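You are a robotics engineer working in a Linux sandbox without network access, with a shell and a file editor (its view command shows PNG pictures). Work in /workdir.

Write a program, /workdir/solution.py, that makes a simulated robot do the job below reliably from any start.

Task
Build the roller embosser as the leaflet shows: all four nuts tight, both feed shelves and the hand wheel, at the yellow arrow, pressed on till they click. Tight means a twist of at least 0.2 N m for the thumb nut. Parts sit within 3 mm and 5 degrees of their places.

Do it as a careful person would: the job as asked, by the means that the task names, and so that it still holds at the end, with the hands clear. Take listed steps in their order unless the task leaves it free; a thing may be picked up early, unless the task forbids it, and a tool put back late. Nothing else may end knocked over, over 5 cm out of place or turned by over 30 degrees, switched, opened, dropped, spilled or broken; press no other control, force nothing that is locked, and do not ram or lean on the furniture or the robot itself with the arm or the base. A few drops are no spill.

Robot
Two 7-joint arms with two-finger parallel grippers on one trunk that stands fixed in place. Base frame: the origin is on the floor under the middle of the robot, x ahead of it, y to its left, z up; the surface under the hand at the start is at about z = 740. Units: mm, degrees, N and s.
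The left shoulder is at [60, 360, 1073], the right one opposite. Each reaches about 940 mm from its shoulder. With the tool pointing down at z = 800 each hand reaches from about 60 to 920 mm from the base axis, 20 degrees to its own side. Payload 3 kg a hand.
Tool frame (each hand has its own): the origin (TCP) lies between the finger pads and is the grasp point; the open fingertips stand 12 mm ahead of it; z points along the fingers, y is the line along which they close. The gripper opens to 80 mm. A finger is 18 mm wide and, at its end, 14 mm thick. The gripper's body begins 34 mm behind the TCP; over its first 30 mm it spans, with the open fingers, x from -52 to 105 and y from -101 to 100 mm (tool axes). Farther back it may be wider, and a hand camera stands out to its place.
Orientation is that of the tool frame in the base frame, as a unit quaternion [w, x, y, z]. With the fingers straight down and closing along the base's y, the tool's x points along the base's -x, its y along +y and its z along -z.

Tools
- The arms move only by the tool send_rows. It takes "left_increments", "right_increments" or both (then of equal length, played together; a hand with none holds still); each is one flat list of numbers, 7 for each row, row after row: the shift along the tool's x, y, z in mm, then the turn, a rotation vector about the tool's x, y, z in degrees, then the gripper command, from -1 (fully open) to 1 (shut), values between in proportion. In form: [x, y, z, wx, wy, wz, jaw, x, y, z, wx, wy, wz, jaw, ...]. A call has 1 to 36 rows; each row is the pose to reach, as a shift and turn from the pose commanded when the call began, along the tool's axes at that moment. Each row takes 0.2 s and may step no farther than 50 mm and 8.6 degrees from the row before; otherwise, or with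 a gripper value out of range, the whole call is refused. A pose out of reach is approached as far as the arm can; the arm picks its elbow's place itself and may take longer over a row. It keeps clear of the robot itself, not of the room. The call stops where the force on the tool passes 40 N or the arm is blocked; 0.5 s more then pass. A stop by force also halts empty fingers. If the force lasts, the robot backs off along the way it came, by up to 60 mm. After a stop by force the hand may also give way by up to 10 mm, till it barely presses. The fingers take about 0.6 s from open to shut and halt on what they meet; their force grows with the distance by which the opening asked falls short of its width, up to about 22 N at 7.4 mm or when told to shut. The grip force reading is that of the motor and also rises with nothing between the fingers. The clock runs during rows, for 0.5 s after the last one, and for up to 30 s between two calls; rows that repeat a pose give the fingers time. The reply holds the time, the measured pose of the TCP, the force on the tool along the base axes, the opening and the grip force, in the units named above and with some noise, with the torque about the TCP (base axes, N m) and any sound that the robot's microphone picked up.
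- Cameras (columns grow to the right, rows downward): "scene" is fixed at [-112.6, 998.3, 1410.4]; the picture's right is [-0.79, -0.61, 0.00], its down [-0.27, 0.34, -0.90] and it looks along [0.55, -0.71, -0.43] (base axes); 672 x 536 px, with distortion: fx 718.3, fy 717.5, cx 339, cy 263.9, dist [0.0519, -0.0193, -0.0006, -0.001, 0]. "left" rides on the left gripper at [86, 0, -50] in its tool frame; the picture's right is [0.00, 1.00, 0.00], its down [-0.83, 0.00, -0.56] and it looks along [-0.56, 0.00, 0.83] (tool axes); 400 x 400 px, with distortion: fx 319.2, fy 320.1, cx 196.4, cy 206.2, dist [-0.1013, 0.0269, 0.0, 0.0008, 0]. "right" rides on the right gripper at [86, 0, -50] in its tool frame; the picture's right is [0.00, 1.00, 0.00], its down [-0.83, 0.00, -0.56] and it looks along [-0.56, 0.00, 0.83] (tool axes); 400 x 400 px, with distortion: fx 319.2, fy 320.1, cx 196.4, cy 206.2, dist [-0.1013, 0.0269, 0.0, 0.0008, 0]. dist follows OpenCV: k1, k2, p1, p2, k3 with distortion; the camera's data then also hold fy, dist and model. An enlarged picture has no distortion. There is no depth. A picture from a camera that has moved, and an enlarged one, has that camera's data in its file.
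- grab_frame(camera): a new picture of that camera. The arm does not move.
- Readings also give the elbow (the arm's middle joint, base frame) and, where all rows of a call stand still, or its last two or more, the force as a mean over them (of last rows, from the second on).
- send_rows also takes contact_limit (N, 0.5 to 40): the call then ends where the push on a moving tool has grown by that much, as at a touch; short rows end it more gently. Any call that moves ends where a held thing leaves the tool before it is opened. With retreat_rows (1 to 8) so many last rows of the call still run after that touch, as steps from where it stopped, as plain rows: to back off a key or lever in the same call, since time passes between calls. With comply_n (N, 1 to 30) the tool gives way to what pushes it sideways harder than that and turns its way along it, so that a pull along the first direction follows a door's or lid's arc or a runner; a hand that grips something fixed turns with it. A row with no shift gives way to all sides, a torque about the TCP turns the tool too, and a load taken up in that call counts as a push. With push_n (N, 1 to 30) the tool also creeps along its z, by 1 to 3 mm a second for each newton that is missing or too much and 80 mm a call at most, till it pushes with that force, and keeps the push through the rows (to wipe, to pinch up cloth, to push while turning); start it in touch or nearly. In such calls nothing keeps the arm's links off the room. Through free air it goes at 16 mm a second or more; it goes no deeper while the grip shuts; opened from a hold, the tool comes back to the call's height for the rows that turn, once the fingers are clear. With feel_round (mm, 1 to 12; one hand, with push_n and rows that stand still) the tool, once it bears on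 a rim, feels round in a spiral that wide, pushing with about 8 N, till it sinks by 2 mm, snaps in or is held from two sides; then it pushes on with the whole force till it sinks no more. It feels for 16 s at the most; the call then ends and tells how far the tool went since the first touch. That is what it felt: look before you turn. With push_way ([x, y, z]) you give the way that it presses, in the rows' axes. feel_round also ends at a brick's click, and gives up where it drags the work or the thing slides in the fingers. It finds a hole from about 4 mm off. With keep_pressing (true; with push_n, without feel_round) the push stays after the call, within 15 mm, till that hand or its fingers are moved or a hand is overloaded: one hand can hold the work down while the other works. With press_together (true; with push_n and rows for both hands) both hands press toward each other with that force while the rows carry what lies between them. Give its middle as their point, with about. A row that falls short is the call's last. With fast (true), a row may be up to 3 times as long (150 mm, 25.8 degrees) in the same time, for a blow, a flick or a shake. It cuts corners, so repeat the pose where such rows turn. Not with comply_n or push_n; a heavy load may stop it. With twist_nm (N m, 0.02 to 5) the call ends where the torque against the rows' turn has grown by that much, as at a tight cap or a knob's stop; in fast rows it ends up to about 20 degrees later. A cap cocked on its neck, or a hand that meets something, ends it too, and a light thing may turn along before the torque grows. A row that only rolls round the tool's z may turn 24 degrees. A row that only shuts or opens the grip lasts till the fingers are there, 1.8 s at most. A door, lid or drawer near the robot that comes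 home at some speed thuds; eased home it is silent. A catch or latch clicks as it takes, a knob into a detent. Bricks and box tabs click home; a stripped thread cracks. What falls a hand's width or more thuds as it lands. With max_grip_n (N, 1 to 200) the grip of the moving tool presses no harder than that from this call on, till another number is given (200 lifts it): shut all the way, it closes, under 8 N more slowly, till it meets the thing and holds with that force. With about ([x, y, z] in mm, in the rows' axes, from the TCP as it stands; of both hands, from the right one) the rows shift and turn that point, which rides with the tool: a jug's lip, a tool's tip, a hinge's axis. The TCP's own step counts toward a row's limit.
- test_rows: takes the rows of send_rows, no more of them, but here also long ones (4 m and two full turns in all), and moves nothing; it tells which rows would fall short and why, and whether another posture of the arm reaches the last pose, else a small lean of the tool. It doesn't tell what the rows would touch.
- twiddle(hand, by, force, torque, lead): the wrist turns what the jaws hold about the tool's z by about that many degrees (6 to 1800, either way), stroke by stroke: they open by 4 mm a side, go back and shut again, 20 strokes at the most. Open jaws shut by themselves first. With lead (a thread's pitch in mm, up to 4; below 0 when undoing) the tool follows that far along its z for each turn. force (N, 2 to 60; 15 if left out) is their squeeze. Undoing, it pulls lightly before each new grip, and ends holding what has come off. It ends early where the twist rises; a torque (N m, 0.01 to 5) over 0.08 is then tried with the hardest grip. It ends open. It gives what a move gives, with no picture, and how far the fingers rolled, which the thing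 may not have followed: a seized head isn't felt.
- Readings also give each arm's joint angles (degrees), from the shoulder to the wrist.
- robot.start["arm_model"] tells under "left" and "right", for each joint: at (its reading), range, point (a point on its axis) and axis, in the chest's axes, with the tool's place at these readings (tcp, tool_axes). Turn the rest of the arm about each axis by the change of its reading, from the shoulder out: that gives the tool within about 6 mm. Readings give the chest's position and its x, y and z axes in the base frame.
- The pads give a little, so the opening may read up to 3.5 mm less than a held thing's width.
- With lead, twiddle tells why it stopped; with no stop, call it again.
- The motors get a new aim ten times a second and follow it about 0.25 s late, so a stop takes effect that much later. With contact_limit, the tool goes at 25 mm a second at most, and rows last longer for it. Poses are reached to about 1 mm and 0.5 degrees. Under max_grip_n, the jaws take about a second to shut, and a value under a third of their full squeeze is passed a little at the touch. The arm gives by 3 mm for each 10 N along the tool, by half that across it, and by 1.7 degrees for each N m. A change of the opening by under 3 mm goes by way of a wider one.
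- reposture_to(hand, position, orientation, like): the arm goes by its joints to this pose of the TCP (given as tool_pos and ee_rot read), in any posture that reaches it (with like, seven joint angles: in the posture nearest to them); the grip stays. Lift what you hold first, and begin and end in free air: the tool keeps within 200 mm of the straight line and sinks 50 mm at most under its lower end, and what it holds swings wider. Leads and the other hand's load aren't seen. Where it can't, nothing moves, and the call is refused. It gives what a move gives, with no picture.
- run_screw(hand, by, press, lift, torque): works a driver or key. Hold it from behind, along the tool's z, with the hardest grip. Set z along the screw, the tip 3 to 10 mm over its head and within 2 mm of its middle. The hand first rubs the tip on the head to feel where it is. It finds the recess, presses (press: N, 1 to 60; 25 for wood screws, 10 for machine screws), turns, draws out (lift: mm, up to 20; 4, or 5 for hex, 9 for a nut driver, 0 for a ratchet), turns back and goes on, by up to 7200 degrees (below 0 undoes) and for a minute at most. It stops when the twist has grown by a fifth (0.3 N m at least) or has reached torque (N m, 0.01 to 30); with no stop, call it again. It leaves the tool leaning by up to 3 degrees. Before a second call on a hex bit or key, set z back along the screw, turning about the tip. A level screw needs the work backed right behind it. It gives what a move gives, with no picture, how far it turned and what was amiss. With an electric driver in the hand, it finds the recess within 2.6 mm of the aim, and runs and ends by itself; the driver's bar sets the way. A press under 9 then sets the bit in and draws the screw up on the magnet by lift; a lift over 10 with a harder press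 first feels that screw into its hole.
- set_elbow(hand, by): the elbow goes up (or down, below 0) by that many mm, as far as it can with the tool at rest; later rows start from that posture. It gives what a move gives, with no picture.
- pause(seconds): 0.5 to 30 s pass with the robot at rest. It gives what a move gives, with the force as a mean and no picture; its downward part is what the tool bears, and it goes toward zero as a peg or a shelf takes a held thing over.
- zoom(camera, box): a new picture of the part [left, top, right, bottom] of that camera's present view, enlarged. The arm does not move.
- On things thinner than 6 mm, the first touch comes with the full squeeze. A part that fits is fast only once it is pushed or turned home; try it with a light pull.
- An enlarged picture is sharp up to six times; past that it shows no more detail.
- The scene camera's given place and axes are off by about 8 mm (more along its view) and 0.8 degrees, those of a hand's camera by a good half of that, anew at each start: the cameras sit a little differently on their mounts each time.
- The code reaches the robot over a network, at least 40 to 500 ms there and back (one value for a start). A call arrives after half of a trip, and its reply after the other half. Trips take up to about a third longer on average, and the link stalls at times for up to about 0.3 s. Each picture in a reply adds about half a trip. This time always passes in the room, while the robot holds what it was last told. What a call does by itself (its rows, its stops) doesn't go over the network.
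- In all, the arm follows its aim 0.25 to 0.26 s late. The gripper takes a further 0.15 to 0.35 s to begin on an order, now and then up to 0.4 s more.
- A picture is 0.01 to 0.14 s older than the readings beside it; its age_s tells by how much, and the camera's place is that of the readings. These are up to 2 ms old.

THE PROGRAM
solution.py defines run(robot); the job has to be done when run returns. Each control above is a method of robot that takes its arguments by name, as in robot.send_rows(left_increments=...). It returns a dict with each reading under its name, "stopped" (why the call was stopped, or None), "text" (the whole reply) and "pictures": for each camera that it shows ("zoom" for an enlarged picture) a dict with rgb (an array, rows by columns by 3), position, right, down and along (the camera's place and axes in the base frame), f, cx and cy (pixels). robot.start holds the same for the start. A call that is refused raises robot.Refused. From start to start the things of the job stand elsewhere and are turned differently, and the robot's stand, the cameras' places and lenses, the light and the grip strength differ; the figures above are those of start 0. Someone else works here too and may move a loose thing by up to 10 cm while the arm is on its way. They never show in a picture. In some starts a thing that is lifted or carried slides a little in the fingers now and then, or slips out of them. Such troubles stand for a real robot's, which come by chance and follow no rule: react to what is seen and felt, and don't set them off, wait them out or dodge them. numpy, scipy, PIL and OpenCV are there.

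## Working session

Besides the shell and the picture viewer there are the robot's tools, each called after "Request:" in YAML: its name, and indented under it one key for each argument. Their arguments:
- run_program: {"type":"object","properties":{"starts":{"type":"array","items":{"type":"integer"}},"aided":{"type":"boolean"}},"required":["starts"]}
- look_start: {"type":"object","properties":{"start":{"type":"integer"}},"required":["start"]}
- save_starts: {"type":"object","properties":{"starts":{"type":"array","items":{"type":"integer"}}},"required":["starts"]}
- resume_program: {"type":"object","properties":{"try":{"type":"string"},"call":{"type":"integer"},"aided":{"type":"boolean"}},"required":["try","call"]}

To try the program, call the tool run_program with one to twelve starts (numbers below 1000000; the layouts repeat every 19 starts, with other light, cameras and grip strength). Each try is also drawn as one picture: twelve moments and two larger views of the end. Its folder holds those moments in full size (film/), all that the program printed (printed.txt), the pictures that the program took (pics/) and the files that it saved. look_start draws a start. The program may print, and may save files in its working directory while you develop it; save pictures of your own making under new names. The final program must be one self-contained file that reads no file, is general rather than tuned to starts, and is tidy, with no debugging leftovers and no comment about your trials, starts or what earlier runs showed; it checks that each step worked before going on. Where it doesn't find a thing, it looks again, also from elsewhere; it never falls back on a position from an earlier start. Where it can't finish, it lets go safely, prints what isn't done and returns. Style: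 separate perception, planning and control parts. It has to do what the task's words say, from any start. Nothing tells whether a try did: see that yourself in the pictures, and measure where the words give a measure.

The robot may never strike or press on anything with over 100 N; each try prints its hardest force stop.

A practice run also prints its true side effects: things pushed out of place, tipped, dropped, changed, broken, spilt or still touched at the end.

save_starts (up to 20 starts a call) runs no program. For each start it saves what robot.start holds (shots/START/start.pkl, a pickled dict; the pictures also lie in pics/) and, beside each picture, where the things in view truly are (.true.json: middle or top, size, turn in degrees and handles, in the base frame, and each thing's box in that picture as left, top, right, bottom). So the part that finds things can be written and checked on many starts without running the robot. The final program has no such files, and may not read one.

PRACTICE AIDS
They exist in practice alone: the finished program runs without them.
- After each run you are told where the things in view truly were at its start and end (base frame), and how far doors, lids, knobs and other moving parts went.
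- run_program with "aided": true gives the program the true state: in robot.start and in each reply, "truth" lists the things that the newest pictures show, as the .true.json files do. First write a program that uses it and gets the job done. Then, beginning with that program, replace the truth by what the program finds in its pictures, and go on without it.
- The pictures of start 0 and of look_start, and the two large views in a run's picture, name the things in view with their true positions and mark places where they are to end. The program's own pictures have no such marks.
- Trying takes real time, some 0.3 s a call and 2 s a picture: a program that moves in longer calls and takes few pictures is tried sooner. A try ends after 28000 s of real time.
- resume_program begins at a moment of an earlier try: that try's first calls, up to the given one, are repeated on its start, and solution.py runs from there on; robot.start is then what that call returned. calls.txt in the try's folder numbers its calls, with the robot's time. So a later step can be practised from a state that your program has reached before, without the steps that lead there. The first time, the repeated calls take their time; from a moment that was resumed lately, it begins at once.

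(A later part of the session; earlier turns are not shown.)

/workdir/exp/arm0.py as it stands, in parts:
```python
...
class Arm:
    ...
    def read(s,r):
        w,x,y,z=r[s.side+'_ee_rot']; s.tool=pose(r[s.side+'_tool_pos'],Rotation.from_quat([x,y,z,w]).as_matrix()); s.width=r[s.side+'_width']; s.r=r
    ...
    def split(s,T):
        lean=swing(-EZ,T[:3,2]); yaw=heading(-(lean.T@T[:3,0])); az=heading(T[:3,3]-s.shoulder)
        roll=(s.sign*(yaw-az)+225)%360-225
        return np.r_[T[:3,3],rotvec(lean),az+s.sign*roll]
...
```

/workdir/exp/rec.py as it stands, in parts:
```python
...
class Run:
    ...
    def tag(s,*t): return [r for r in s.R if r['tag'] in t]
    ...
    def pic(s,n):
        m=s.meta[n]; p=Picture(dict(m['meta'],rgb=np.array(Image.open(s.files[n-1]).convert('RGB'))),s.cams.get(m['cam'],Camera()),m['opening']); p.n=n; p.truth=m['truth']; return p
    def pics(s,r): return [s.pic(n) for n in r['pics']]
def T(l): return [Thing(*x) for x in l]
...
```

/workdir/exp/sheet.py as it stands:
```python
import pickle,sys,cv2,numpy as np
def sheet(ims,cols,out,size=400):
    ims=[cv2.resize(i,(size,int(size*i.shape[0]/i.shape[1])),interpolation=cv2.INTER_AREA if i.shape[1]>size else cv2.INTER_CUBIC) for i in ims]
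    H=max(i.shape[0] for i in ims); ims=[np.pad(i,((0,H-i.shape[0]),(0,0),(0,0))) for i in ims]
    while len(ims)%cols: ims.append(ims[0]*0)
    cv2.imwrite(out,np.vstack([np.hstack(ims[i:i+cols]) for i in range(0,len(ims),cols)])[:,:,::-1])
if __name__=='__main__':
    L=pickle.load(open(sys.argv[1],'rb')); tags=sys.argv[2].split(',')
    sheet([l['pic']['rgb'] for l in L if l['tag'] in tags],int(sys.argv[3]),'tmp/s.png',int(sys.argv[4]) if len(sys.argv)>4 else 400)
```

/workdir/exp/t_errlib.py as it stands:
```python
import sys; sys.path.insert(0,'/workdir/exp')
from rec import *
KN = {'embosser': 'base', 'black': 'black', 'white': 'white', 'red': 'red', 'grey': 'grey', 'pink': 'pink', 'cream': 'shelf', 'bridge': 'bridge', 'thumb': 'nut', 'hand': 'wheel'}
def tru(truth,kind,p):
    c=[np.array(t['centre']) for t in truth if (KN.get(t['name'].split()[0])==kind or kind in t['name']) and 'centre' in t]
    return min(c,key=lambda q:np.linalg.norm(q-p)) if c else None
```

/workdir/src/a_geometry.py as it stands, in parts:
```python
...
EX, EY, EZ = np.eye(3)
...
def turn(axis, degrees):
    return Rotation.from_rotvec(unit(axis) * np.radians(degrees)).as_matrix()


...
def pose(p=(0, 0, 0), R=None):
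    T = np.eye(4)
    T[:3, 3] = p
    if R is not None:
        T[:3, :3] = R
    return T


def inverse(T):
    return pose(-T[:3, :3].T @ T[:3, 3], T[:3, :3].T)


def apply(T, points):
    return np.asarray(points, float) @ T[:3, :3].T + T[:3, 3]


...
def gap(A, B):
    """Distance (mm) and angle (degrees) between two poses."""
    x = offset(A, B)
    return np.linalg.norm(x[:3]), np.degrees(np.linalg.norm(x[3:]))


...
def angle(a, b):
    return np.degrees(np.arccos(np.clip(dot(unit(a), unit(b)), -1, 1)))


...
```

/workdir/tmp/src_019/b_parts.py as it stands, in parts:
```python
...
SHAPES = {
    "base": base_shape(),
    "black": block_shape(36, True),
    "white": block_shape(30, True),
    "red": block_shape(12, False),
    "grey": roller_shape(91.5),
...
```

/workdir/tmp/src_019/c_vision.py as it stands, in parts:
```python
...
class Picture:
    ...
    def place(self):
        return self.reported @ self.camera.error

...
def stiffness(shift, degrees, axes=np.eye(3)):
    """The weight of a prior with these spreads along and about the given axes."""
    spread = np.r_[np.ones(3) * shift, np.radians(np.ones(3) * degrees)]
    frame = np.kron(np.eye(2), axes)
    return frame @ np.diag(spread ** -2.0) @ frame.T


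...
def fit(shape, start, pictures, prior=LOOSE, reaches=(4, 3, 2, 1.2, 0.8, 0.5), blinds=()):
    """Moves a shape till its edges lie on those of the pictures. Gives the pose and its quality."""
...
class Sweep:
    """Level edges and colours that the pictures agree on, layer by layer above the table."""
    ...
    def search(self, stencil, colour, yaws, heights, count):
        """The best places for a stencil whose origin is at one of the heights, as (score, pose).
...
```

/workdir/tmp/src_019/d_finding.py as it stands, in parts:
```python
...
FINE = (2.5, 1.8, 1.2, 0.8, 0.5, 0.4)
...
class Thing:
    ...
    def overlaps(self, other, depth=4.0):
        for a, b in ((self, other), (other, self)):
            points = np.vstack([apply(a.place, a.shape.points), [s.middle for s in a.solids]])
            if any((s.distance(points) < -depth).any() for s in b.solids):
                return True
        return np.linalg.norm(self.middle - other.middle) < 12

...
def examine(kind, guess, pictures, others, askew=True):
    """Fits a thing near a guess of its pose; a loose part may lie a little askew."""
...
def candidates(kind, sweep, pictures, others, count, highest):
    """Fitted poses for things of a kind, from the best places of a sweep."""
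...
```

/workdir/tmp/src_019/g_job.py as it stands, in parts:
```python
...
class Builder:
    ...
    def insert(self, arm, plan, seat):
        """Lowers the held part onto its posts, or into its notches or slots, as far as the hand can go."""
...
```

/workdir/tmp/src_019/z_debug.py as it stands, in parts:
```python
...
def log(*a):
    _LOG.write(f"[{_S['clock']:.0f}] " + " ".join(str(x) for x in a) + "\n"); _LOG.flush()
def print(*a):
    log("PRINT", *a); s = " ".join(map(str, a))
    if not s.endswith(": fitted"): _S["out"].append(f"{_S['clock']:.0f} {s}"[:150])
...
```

```bash
cd /workdir; cat > exp/t_held2.py <<'E'
import sys; sys.path.insert(0,'/workdir/exp')
from rec import *
from t_errlib import tru
import collections,pickle
out=[]
for name in sorted(glob.glob('/workdir/runs/01[89]_*')):
    R=Run(name.split('/')[-1]); prev=-9
    for r in R.tag('held'):
        n=r['pics'][0]; first=n>prev+1; prev=n
        if not first: continue
        k=r['kind']; m=R.meta[n]; t=tru(m['truth'],k,r['place'][:3,3])
        if t is None: continue
        c=dict(pink=(11,0,0),bridge=(0,0,10)).get(k,(0,0,0)); tool=r['tool']; A=tool[:3,:3]; p=R.pic(n)
        mid=fit(SHAPES[k],r['old'],[p],stiffness((.4,.3,.4),(.3,.5,.3),A),FINE)
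        L=[fit(SHAPES[k],tool@pose((x,0,z),turn(EY,s))@inverse(tool)@r['old'],[p],stiffness((1.2,.4,2),(.4,3,.4),A),FINE) for x,z,s in [(0,0,0),*itertools.product((-4,0,4),(0,4,8,12),(-9,0,9))]]
        best=L[0]
        for l in L[1:]:
            if l[1]>best[1]+.04: best=l
        e=lambda T:(apply(T,c)-t)@A
        out.append((name[-11:],k,n,e(r['old']),e(mid[0]),e(best[0]),mid[1],best[1],gap(best[0],r['old'])[1]))
    R.pic.cache_clear()
pickle.dump(out,open('/workdir/tmp/held.pkl','wb'))
for o in sorted(out,key=lambda o:o[6]-o[7])[:40]: print(o[0],o[1],o[2],'exp',o[3].round(1),'mid',o[4].round(1),'loose',o[5].round(1),np.round(o[6:],2))
print()
for o in sorted(out,key=lambda o:o[6]-o[7])[40:]:
    if np.linalg.norm(o[4])>2: print(o[0],o[1],o[2],'exp',o[3].round(1),'mid',o[4].round(1),'loose',o[5].round(1),np.round(o[6:],2))
print(len(out))
E
time python3 exp/t_held2.py
```

```text
018_start13 red 85 exp [-2.8 -0.2 -3.7] mid [-2.7 -0.7 -3.3] loose [-1.1 -0.6 -0.1] [0.27 0.91 0.36]
/018_start4 bridge 146 exp [  0.   -0.1 -12.5] mid [  0.1  -0.1 -12.4] loose [1.3 0.4 0.6] [0.17 0.78 1.99]
018_start13 bridge 119 exp [ 0.   0.1 -9.8] mid [ 0.   0.1 -9.7] loose [-0.9  0.2  0.8] [0.18 0.78 0.44]
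/018_start0 bridge 112 exp [ 1.   0.1 -6.3] mid [ 1.4 -0.  -5.9] loose [-0.  -0.2  0.6] [0.17 0.74 0.24]
/018_start0 bridge 86 exp [ 0.9  0.1 -5.3] mid [ 1.3  0.1 -4.8] loose [ 0.  -0.5  1.1] [0.18 0.73 0.26]
/018_start8 red 74 exp [-1.6  0.3 -3.2] mid [-2.2  0.7 -3.8] loose [ 0.4  1.2 -0.5] [0.38 0.92 9.91]
/018_start4 bridge 180 exp [-0.2 -0.7 -6. ] mid [ 0.2 -0.7 -5.4] loose [ 0.1 -0.1  0.4] [0.21 0.69 0.2 ]
018_start13 pink 63 exp [ 2.4  0.2 -4.5] mid [ 2.2  0.6 -4.1] loose [ 0.5 -0.1 -0.7] [0.36 0.72 1.58]
018_start13 shelf 69 exp [ 0.2 -0.7  2.6] mid [-0.2 -1.9  2.4] loose [-3.  -1.9  3. ] [0.42 0.75 1.93]
/018_start9 shelf 99 exp [-4.   0.5 -1.6] mid [-4.  -0.  -1.8] loose [ 1.5 -0.1  0. ] [0.47 0.74 4.63]
019_start16 shelf 66 exp [ 1.5 -0.2  1.3] mid [ 1.1 -0.8  0.6] loose [-0.3 -0.8  0.8] [0.49 0.74 0.69]
018_start13 white 57 exp [ 1.9 -0.3  0.8] mid [ 1.  -0.5 -0.2] loose [-0.5 -0.5 -0.1] [0.56 0.79 0.43]
019_start16 nut 105 exp [ 1.  -0.2 -1.4] mid [ 0.9 -0.4 -1.1] loose [-4.4 -0.2  2.1] [0.59 0.78 1.6 ]
019_start16 nut 125 exp [-1.5  0.1  0.8] mid [-1.9  0.   0.8] loose [-2.1  0.1  1. ] [0.59 0.77 3.72]
019_start16 pink 56 exp [ 0.9 -0.2  1.9] mid [ 0.8 -0.2  1.1] loose [-1.4 -0.5 -0.4] [0.63 0.8  0.45]
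018_start10 bridge 118 exp [1.1 0.4 1. ] mid [0.7 1.3 0.9] loose [-0.7  1.4  1. ] [0.64 0.8  0.58]
/019_start5 shelf 64 exp [ 0.5 -0.5  2.6] mid [ 0.  -0.2  2.2] loose [-3.6 -0.1  3.3] [0.53 0.69 3.36]
/019_start1 black 33 exp [ 0.7 -0.2  2.3] mid [-0.3  0.1  1.3] loose [-0.7  0.1  0.2] [0.64 0.79 1.18]
/018_start9 red 130 exp [-0.7  0.4  2.6] mid [-1.4  0.4  1.2] loose [-0.8  0.4 -0. ] [0.75 0.9  0.88]
/019_start7 nut 107 exp [ 1.1 -0.3  0.6] mid [ 0.5 -0.6 -0.3] loose [-4.2 -0.8  2.3] [0.66 0.81 5.26]
019_start16 white 51 exp [-1.2 -0.5 -0.5] mid [-0.2 -0.2 -0. ] loose [ 1.4 -0.2 -0.7] [0.67 0.82 0.28]
/019_start7 grey 38 exp [ 1.7 -0.4  2.4] mid [ 1.1 -0.5  1.7] loose [ 0.3 -0.3  1. ] [0.54 0.68 0.8 ]
/018_start0 shelf 63 exp [-2.1  0.2  0.1] mid [-1.9  0.2  0.2] loose [-0.9  0.3  1.4] [0.61 0.76 2.7 ]
/018_start9 grey 67 exp [ 1.5 -0.4 -3.4] mid [ 1.1 -0.8 -2.5] loose [-0.  -1.1 -0.4] [0.59 0.73 0.61]
/018_start3 black 34 exp [-1.9 -0.2  1.7] mid [-1.5 -0.6  0.9] loose [-0.1 -0.6 -0.1] [0.66 0.81 0.53]
018_start10 bridge 106 exp [ 0.9 -0.7  1.7] mid [0.4 0.2 1.4] loose [-0.5  0.3  1.3] [0.66 0.8  0.14]
/018_start9 bridge 167 exp [ 2.1 -0.2  0.2] mid [1.5 0.2 0.5] loose [0.7 0.2 0.7] [0.59 0.73 0.14]
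019_start16 grey 41 exp [-0.7 -0.3  1.1] mid [-1.1 -0.6  0.5] loose [-3.  -0.7  0.2] [0.65 0.78 0.32]
/018_start3 black 28 exp [ 1.  -0.1  1.6] mid [-0.1 -0.6  0.4] loose [-1.4 -0.7  0.7] [0.65 0.78 0.39]
018_start10 bridge 98 exp [1.  0.1 0.9] mid [0.6 0.7 0.8] loose [-0.6  0.8  0.8] [0.66 0.79 0.38]
/019_start7 bridge 86 exp [-1.7 -0.2  0.5] mid [-1.3 -0.2  0.3] loose [ 0.1 -0.2  0.2] [0.62 0.74 0.22]
/019_start3 black 33 exp [-1.4  0.4  1.1] mid [-0.9  0.6  0.7] loose [ 0.4  0.7 -0. ] [0.69 0.81 0.61]
019_start16 red 95 exp [-1.1  0.4  1.3] mid [-0.5  0.8  1.1] loose [0.7 0.8 0.1] [0.77 0.89 0.6 ]
018_start13 bridge 123 exp [ 0.1 -0.2  0.6] mid [ 0.1 -0.6  0.6] loose [-1.6 -0.6  0.6] [0.68 0.8  0.15]
/018_start4 black 28 exp [1.3 0.5 1. ] mid [ 0.   0.3 -0.2] loose [-0.9  0.3 -0.2] [0.7  0.82 0.19]
/018_start9 red 106 exp [-0.9  0.1  0.5] mid [-0.5  0.4 -0.1] loose [-0.2  0.4 -0.2] [0.72 0.83 2.19]
019_start16 black 31 exp [-0.9  0.1  1.9] mid [-0.5  0.6  1.5] loose [0.6 0.6 0.4] [0.7  0.81 0.49]
018_start13 white 52 exp [-1.5 -0.2  2. ] mid [-1.4 -0.3  1.1] loose [-1.  -0.4  0.2] [0.69 0.8  0.12]
018_start10 bridge 126 exp [-0.   0.1  1.4] mid [-0.6  1.3  0.9] loose [-1.2  1.4  0.7] [0.68 0.79 0.09]
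018_start13 grey 47 exp [ 0.4 -0.6  1.7] mid [-0.1 -0.7  1. ] loose [-1.2 -0.7  0.7] [0.63 0.73 0.2 ]

018_start13 bridge 111 exp [-2.1  0.   2.8] mid [-2.2 -0.2  0.6] loose [-1.1 -0.3  0.1] [0.68 0.77 0.41]
/019_start1 nut 90 exp [-1.2 -0.   2.4] mid [-1.3 -0.2  2.3] loose [-2.  -0.2  2.7] [0.82 0.89 1.85]
018_start13 bridge 107 exp [-2.7  0.3  0.9] mid [-2.7 -0.   1.2] loose [-1.3 -0.1  1.2] [0.71 0.78 0.4 ]
019_start16 nut 113 exp [-2.  -0.1  0.3] mid [-2.   0.3  0.4] loose [-2.5  0.4  0.7] [0.76 0.82 1.22]
/018_start9 bridge 163 exp [1.4 0.3 3. ] mid [1.1 0.7 1.8] loose [1.1 0.8 1.1] [0.68 0.71 0.22]
/019_start7 nut 113 exp [-1.5  0.3  2.4] mid [-2.1  0.2  1.7] loose [-2.4  0.1  1.9] [0.8  0.82 0.17]
019_start15 shelf 72 exp [2.2 0.5 0.4] mid [2.4 0.9 0.2] loose [ 2.5  0.9 -0.1] [0.77 0.78 0.86]
217
real	2m46.542s
user	2m42.541s
sys	0m0.651s
```

```bash
cd /workdir; cat > tmp/t2.py <<'E'
import sys,re; sys.path.insert(0,'/workdir/exp')
from rec import *
from t_errlib import tru
import collections
D=collections.defaultdict(list)
for name in sorted(glob.glob('/workdir/runs/01[89]_*')):
    R=Run(name.split('/')[-1]); L=open(name+'/log.txt').read().split('\n')
    last=None
    for r in R.R:
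        if r['tag']=='conf' and r['place'] is not None: last=r
        elif r['tag']=='held' and last is not None:
            k=r['kind']; c=dict(pink=(11,0,0),bridge=(0,0,10)).get(k,(0,0,0))
            i=[j for j,l in enumerate(L) if f"CONF {last['pics'][0]} " in l][0]
            j=[j for j in range(i,i+9) if "'contact_limit': 6" in L[j]][0]
            P=lambda l:np.array([float(x) for x in re.search(r'\[([^\]\[]*)\] F',l)[1].split(',')])
            held=inverse(r['tool'])@r['old']
            if last['place'][2,2]>.98 and r['tool'][2,2]<-.98 and k not in('wheel',):
                want=last['place'][2,3]+held[2,3]
                t0=tru(R.meta[last['pics'][0]]['truth'],k,last['place'][:3,3]); t1=tru(R.meta[r['pics'][0]]['truth'],k,r['place'][:3,3])
                if t0 is not None and t1 is not None:
                    D[k].append([apply(last['place'],c)[2]-t0[2],P(L[j])[2]-want,P(L[j+1])[2]-want,apply(r['old'],c)[2]-t1[2]])
            last=None
print('cols: pose z err, tool z err after approach, after grip, held z err (up +)')
for k,v in D.items():
    v=np.array(v); v=v[np.abs(v[:,3])<3.1]; print(k,len(v),v.mean(0).round(2),v.std(0).round(2),'resid',(v[:,3]-v[:,2]).mean().round(2),(v[:,3]-v[:,2]).std().round(2))
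E
python3 tmp/t2.py
```

```text
cols: pose z err, tool z err after approach, after grip, held z err (up +)
black 34 [-0.61 -0.09 -0.02 -0.58] [0.49 0.9  0.9  0.91] resid -0.56 0.73
grey 11 [-0.67 -0.87 -0.93 -0.83] [0.37 1.59 1.57 0.92] resid 0.1 1.32
white 25 [ 0.2  -0.01  0.01  0.02] [0.42 0.7  0.7  0.82] resid 0.01 0.5
pink 11 [-0.49  0.11  0.11 -0.32] [0.36 0.64 0.62 0.87] resid -0.43 0.63
shelf 22 [-1.1   0.72  0.84 -1.02] [0.4  2.64 2.55 1.  ] resid -1.86 2.31
red 21 [-0.65 -0.1  -0.07 -0.54] [0.55 0.97 0.97 0.87] resid -0.46 0.98
bridge 68 [-0.82 -0.3  -0.25 -0.96] [0.17 0.64 0.65 0.83] resid -0.71 0.54
nut 13 [-0.55 -0.11 -0.15 -0.71] [0.64 0.43 0.49 1.04] resid -0.57 0.71
```

```bash
cd /workdir; cat > tmp/t3.py <<'E'
import sys,re,time; sys.path.insert(0,'/workdir/exp')
from rec import *
R=Run('019_start12')
f=[r for r in R.tag('find') if r['pics']==[64,65,66]][0]
P=R.pics(f); O=T(f['others'])
sw=Sweep(P,f['low'],f['high'])
t=time.time()
for c in candidates('shelf',sw,P,O,3,100): print(c.middle.round(1),round(c.score,2),round(angle(c.place[:3,2],EZ)),[o.kind for o in O if c.overlaps(o)])
print(time.time()-t)
s=[r for r in R.tag('seat') if r['kind']=='shelf'][1]
P=R.pics(s); O=T(s['others'])
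t=time.time()
for tilt in (0,10,-10,22,-22):
    g=s['old']@pose((0,0,-25))@pose(R=turn(EX,tilt))@pose((0,0,29))
    c=examine('shelf',g,P,O,False); print(tilt,c.middle.round(1),round(c.score,2),round(angle(c.place[:3,2],EZ)))
print(time.time()-t)
E
python3 tmp/t3.py
```

```text
[626.1 -38.3 786. ] 0.62 13 ['base']
12.47695255279541
0 [623.1 -39.9 789.3] 0.17 2
10 [619.  -40.2 790.3] 0.15 2
-10 [627.1 -38.1 785.7] 0.53 13
22 [613.7 -37.7 783.7] 0.09 22
-22 [628.9 -38.3 785.5] 0.18 23
1.349297285079956
```

```bash
cd /workdir; grep -h "twid" runs/019_*/log.txt | grep -o "STOP .*" | sed -E 's/[0-9.]+/N/g' | sort | uniq -c | cut -c1-260; grep -h "twid" runs/019_start16/log.txt | grep slip | cut -c1-330; for s in 7 16 5 1 15; do grep -B3 -A0 "snap" runs/019_start$s/log.txt | grep "contact_limit': 1[05]" | cut -c1-130; done; grep -c '\]   test' runs/019_*/log.txt; head -c 600 runs/019_start7/calls.txt
```

```text
      1 STOP changed fingers rolled: N | strokes: N
      1 STOP it turns too hard, or the strokes slip, at about N N m fingers rolled: N | strokes: N
     21 STOP the twist at the wrist rose to the torque asked for fingers rolled: N | strokes: N
[1666]     twid r 0 {'by': 360, 'force': 20, 'torque': 0.3, 'lead': 2.0} [551.0, -140.2, 858.2] F [-0.3, -0.3, -0.2] w 60.3 j [28, 18, -4, 130, 2, 31, -2] STOP it turns too hard, or the strokes slip, at about 0.27 N m fingers rolled: 89.0 | strokes: 3
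[624]     send r 15 {'contact_limit': 10.0, 'comply_n': 2} [513.4, -191.9, 815.7] F [0.8, 0.2, 1.2] w 5.4 j [17, 18, 2, 140, -1, 2
[718]     send l 15 {'contact_limit': 10.0, 'comply_n': 2} [398.0, -211.1, 818.4] F [3.0, 1.3, 2.0] w 5.3 j [36, 43, 25, 99, -25, 
[664]     send r 15 {'contact_limit': 10.0, 'comply_n': 2} [492.3, -21.0, 817.5] F [-0.6, -2.0, 1.7] w 5.2 j [7, 28, 29, 125, -27,
[747]     send l 15 {'contact_limit': 10.0, 'comply_n': 2} [605.3, 4.7, 822.1] F [-1.7, 2.4, 1.1] w 5.5 j [17, 38, 16, 102, -13, 4
[677]     send r 15 {'contact_limit': 10.0, 'comply_n': 2} [549.7, -145.5, 815.9] F [-4.2, -2.0, 5.7] w 5.2 j [1, 25, 20, 128, -18
[783]     send r 15 {'contact_limit': 10.0, 'comply_n': 2} [433.9, -145.7, 823.9] F [-0.2, -0.8, -1.1] w 5.1 j [12, 11, 15, 149, -
[784]     send r 3 {'contact_limit': 10.4, 'comply_n': 2} [432.6, -146.0, 818.1] F [-3.4, -0.5, 3.2] w 5.1 j [13, 12, 14, 150, -7,
[686]     send r 15 {'contact_limit': 10.0, 'comply_n': 2} [593.9, -34.2, 816.9] F [2.6, -0.7, 1.7] w 5.3 j [7, 37, 24, 109, -23, 
[792]     send l 15 {'contact_limit': 10.0, 'comply_n': 2} [479.7, -37.1, 817.0] F [2.9, 2.4, 0.2] w 5.1 j [0, 38, 42, 118, -42, 3
[678]     send l 15 {'contact_limit': 10.0, 'comply_n': 2} [514.6, -137.6, 818.0] F [-1.0, 1.7, 2.2] w 5.3 j [27, 43, 22, 97, -22,
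[777]     send r 15 {'contact_limit': 10.0, 'comply_n': 2} [507.4, -18.7, 825.8] F [-0.3, -0.5, 1.6] w 5.4 j [2, 30, 33, 122, -30,
runs/019_start1/log.txt:10
runs/019_start12/log.txt:0
runs/019_start15/log.txt:1
runs/019_start16/log.txt:0
runs/019_start2/log.txt:0
runs/019_start3/log.txt:0
runs/019_start5/log.txt:0
runs/019_start7/log.txt:0
1 1.4 s send_rows
2 5.4 s send_rows
3 7.6 s reposture_to
4 8.5 s send_rows
5 9.3 s send_rows
6 12.6 s send_rows
7 14.6 s reposture_to
8 15.4 s send_rows
9 15.7 s test_rows
10 17.9 s send_rows
11 18.8 s send_rows
12 18.9 s grab_frame
13 19.3 s test_rows
14 21.7 s send_rows
15 22.6 s send_rows
16 22.7 s grab_frame
17 23.1 s test_rows
18 25.1 s send_rows
19 26.0 s send_rows
20 26.2 s grab_frame
21 26.7 s test_rows
22 29.0 s send_rows
23 29.9 s send_rows
24 30.7 s send_rows
25 30.9 s grab_frame
26 31.3 s test_rows
27 33.5 s send_rows
28 34.4 s send_rows
29 34.6 s grab_frame
30 35.6 s send_rows
31 
```

```bash
cd /workdir; for s in 7 16 5; do awk '/HELD shelf/{f=1} /SEAT shelf/{if(f)print substr($0,1,110); f=0} f&&/contact_limit|push_n/' runs/019_start$s/log.txt | sed -E "s/ j \[[^]]*\]//; s/'contact_limit'/cl/; s/'comply_n'/co/; s/^\[([0-9]+)\] +/\1 /; s/, /,/g" | grep -v "cl: 8}" | cut -c1-140; done
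```

```text
624 send r 15 {cl: 10.0,co: 2} [513.4,-191.9,815.7] F [0.8,0.2,1.2] w 5.4  heard: snap
642 send r 11 {cl: 10.0} [495.4,-148.3,815.5] F [-0.4,0.5,1.2] w 0.0 STOP row 10: changed 
648 SEAT shelf [60] 0.42 [0.6,-0.9,0.3][0.9,-0.3,-0.5] [490.1,-149.9,782.9] y-81.0 t0.9 TRUE[491.0,-1
718 send l 15 {cl: 10.0,co: 2} [398.0,-211.1,818.4] F [3.0,1.3,2.0] w 5.3  
719 send l 1 {cl: 7.4,co: 2} [398.2,-210.4,817.5] F [2.3,3.4,5.2] w 5.3 j   heard: snap
720 send l 1 {cl: 4.2,co: 2} [398.2,-210.4,817.5] F [1.2,4.4,6.5] w 5.3 j   
721 send l 1 {cl: 3.0,co: 2} [398.2,-210.4,817.5] F [1.1,4.3,7.1] w 5.3 j   
739 send l 11 {cl: 10.0} [402.3,-164.8,815.7] F [-0.5,-0.3,1.0] w 0.0 STOP row 9: changed 
745 SEAT shelf [67] 0.44 [-0.5,0.5,0.0][-0.3,0.4,0.0] [405.9,-163.3,782.6] y-80.5 t0.5 TRUE[406.0,-16
664 send r 15 {cl: 10.0,co: 2} [492.3,-21.0,817.5] F [-0.6,-2.0,1.7] w 5.2  heard: snap
682 send r 11 {cl: 10.0} [513.6,-63.2,815.7] F [-0.4,0.6,1.0] w 0.0 STOP row 10: changed 
688 SEAT shelf [62] 0.6 [-0.2,0.2,-0.1][-0.8,-0.1,0.0] [517.2,-62.1,782.9] y103.1 t0.7 TRUE[517.0,-63
747 send l 15 {cl: 10.0,co: 2} [605.3,4.7,822.1] F [-1.7,2.4,1.1] w 5.5 STOP row 15: changed 
749 send l 3 {cl: 7.9,co: 2} [604.3,4.9,816.1] F [-2.8,0.4,1.3] w 5.5 STOP row 3: changed heard: snap
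750 send l 1 {cl: 7.7,co: 2} [604.3,4.9,816.1] F [-5.7,3.3,3.3] w 5.5 j   
751 send l 1 {cl: 5.7,co: 2} [604.3,4.9,816.1] F [-7.2,3.5,5.5] w 5.5 j   
776 send l 11 {cl: 10.0} [604.2,-42.9,815.4] F [-0.5,0.5,0.7] w 0.2 STOP row 10: changed 
782 SEAT shelf [67] 0.55 [0.3,-0.5,-0.2][0.9,0.1,-0.3] [601.7,-42.9,782.8] y102.8 t1.0 TRUE[601.0,-43
677 send r 15 {cl: 10.0,co: 2} [549.7,-145.5,815.9] F [-4.2,-2.0,5.7] w 5.2  heard: snap
678 send r 1 {cl: 3.4,co: 2} [548.7,-145.6,816.3] F [-2.2,-0.2,0.7] w 5.2 j  STOP row 1: changed 
679 send r 1 {cl: 8.4,co: 2} [548.7,-145.6,816.3] F [-4.8,-2.5,5.6] w 5.2 j   
704 send r 11 {cl: 10.0} [538.2,-98.7,815.7] F [-0.2,-0.2,-0.4] w 0.0 STOP row 10: changed 
710 SEAT shelf [67] 0.46 [0.5,-0.8,0.4][0.8,-0.3,-0.3] [532.4,-100.6,783.3] y-90.1 t0.9 TRUE[533.0,-1
783 send r 15 {cl: 10.0,co: 2} [433.9,-145.7,823.9] F [-0.2,-0.8,-1.1] w 5.1 STOP row 14: changed 
784 send r 3 {cl: 10.4,co: 2} [432.6,-146.0,818.1] F [-3.4,-0.5,3.2] w 5.1  heard: snap
786 send r 1 {cl: 6.1,co: 2} [431.9,-145.9,817.9] F [-0.9,1.7,-0.8] w 5.1 j  STOP row 1: changed 
787 send r 1 {cl: 10.1,co: 2} [432.0,-145.9,817.9] F [-5.5,-3.1,3.9] w 5.1 j   
808 send r 11 {cl: 10.0} [443.4,-100.6,815.5] F [0.4,-0.3,0.8] w 0.0 STOP row 9: changed 
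814 SEAT shelf [74] 0.63 [0.1,-0.3,-0.3][0.4,0.1,0.2] [446.8,-100.3,782.7] y-89.8 t0.4 TRUE[447.0,-10
```

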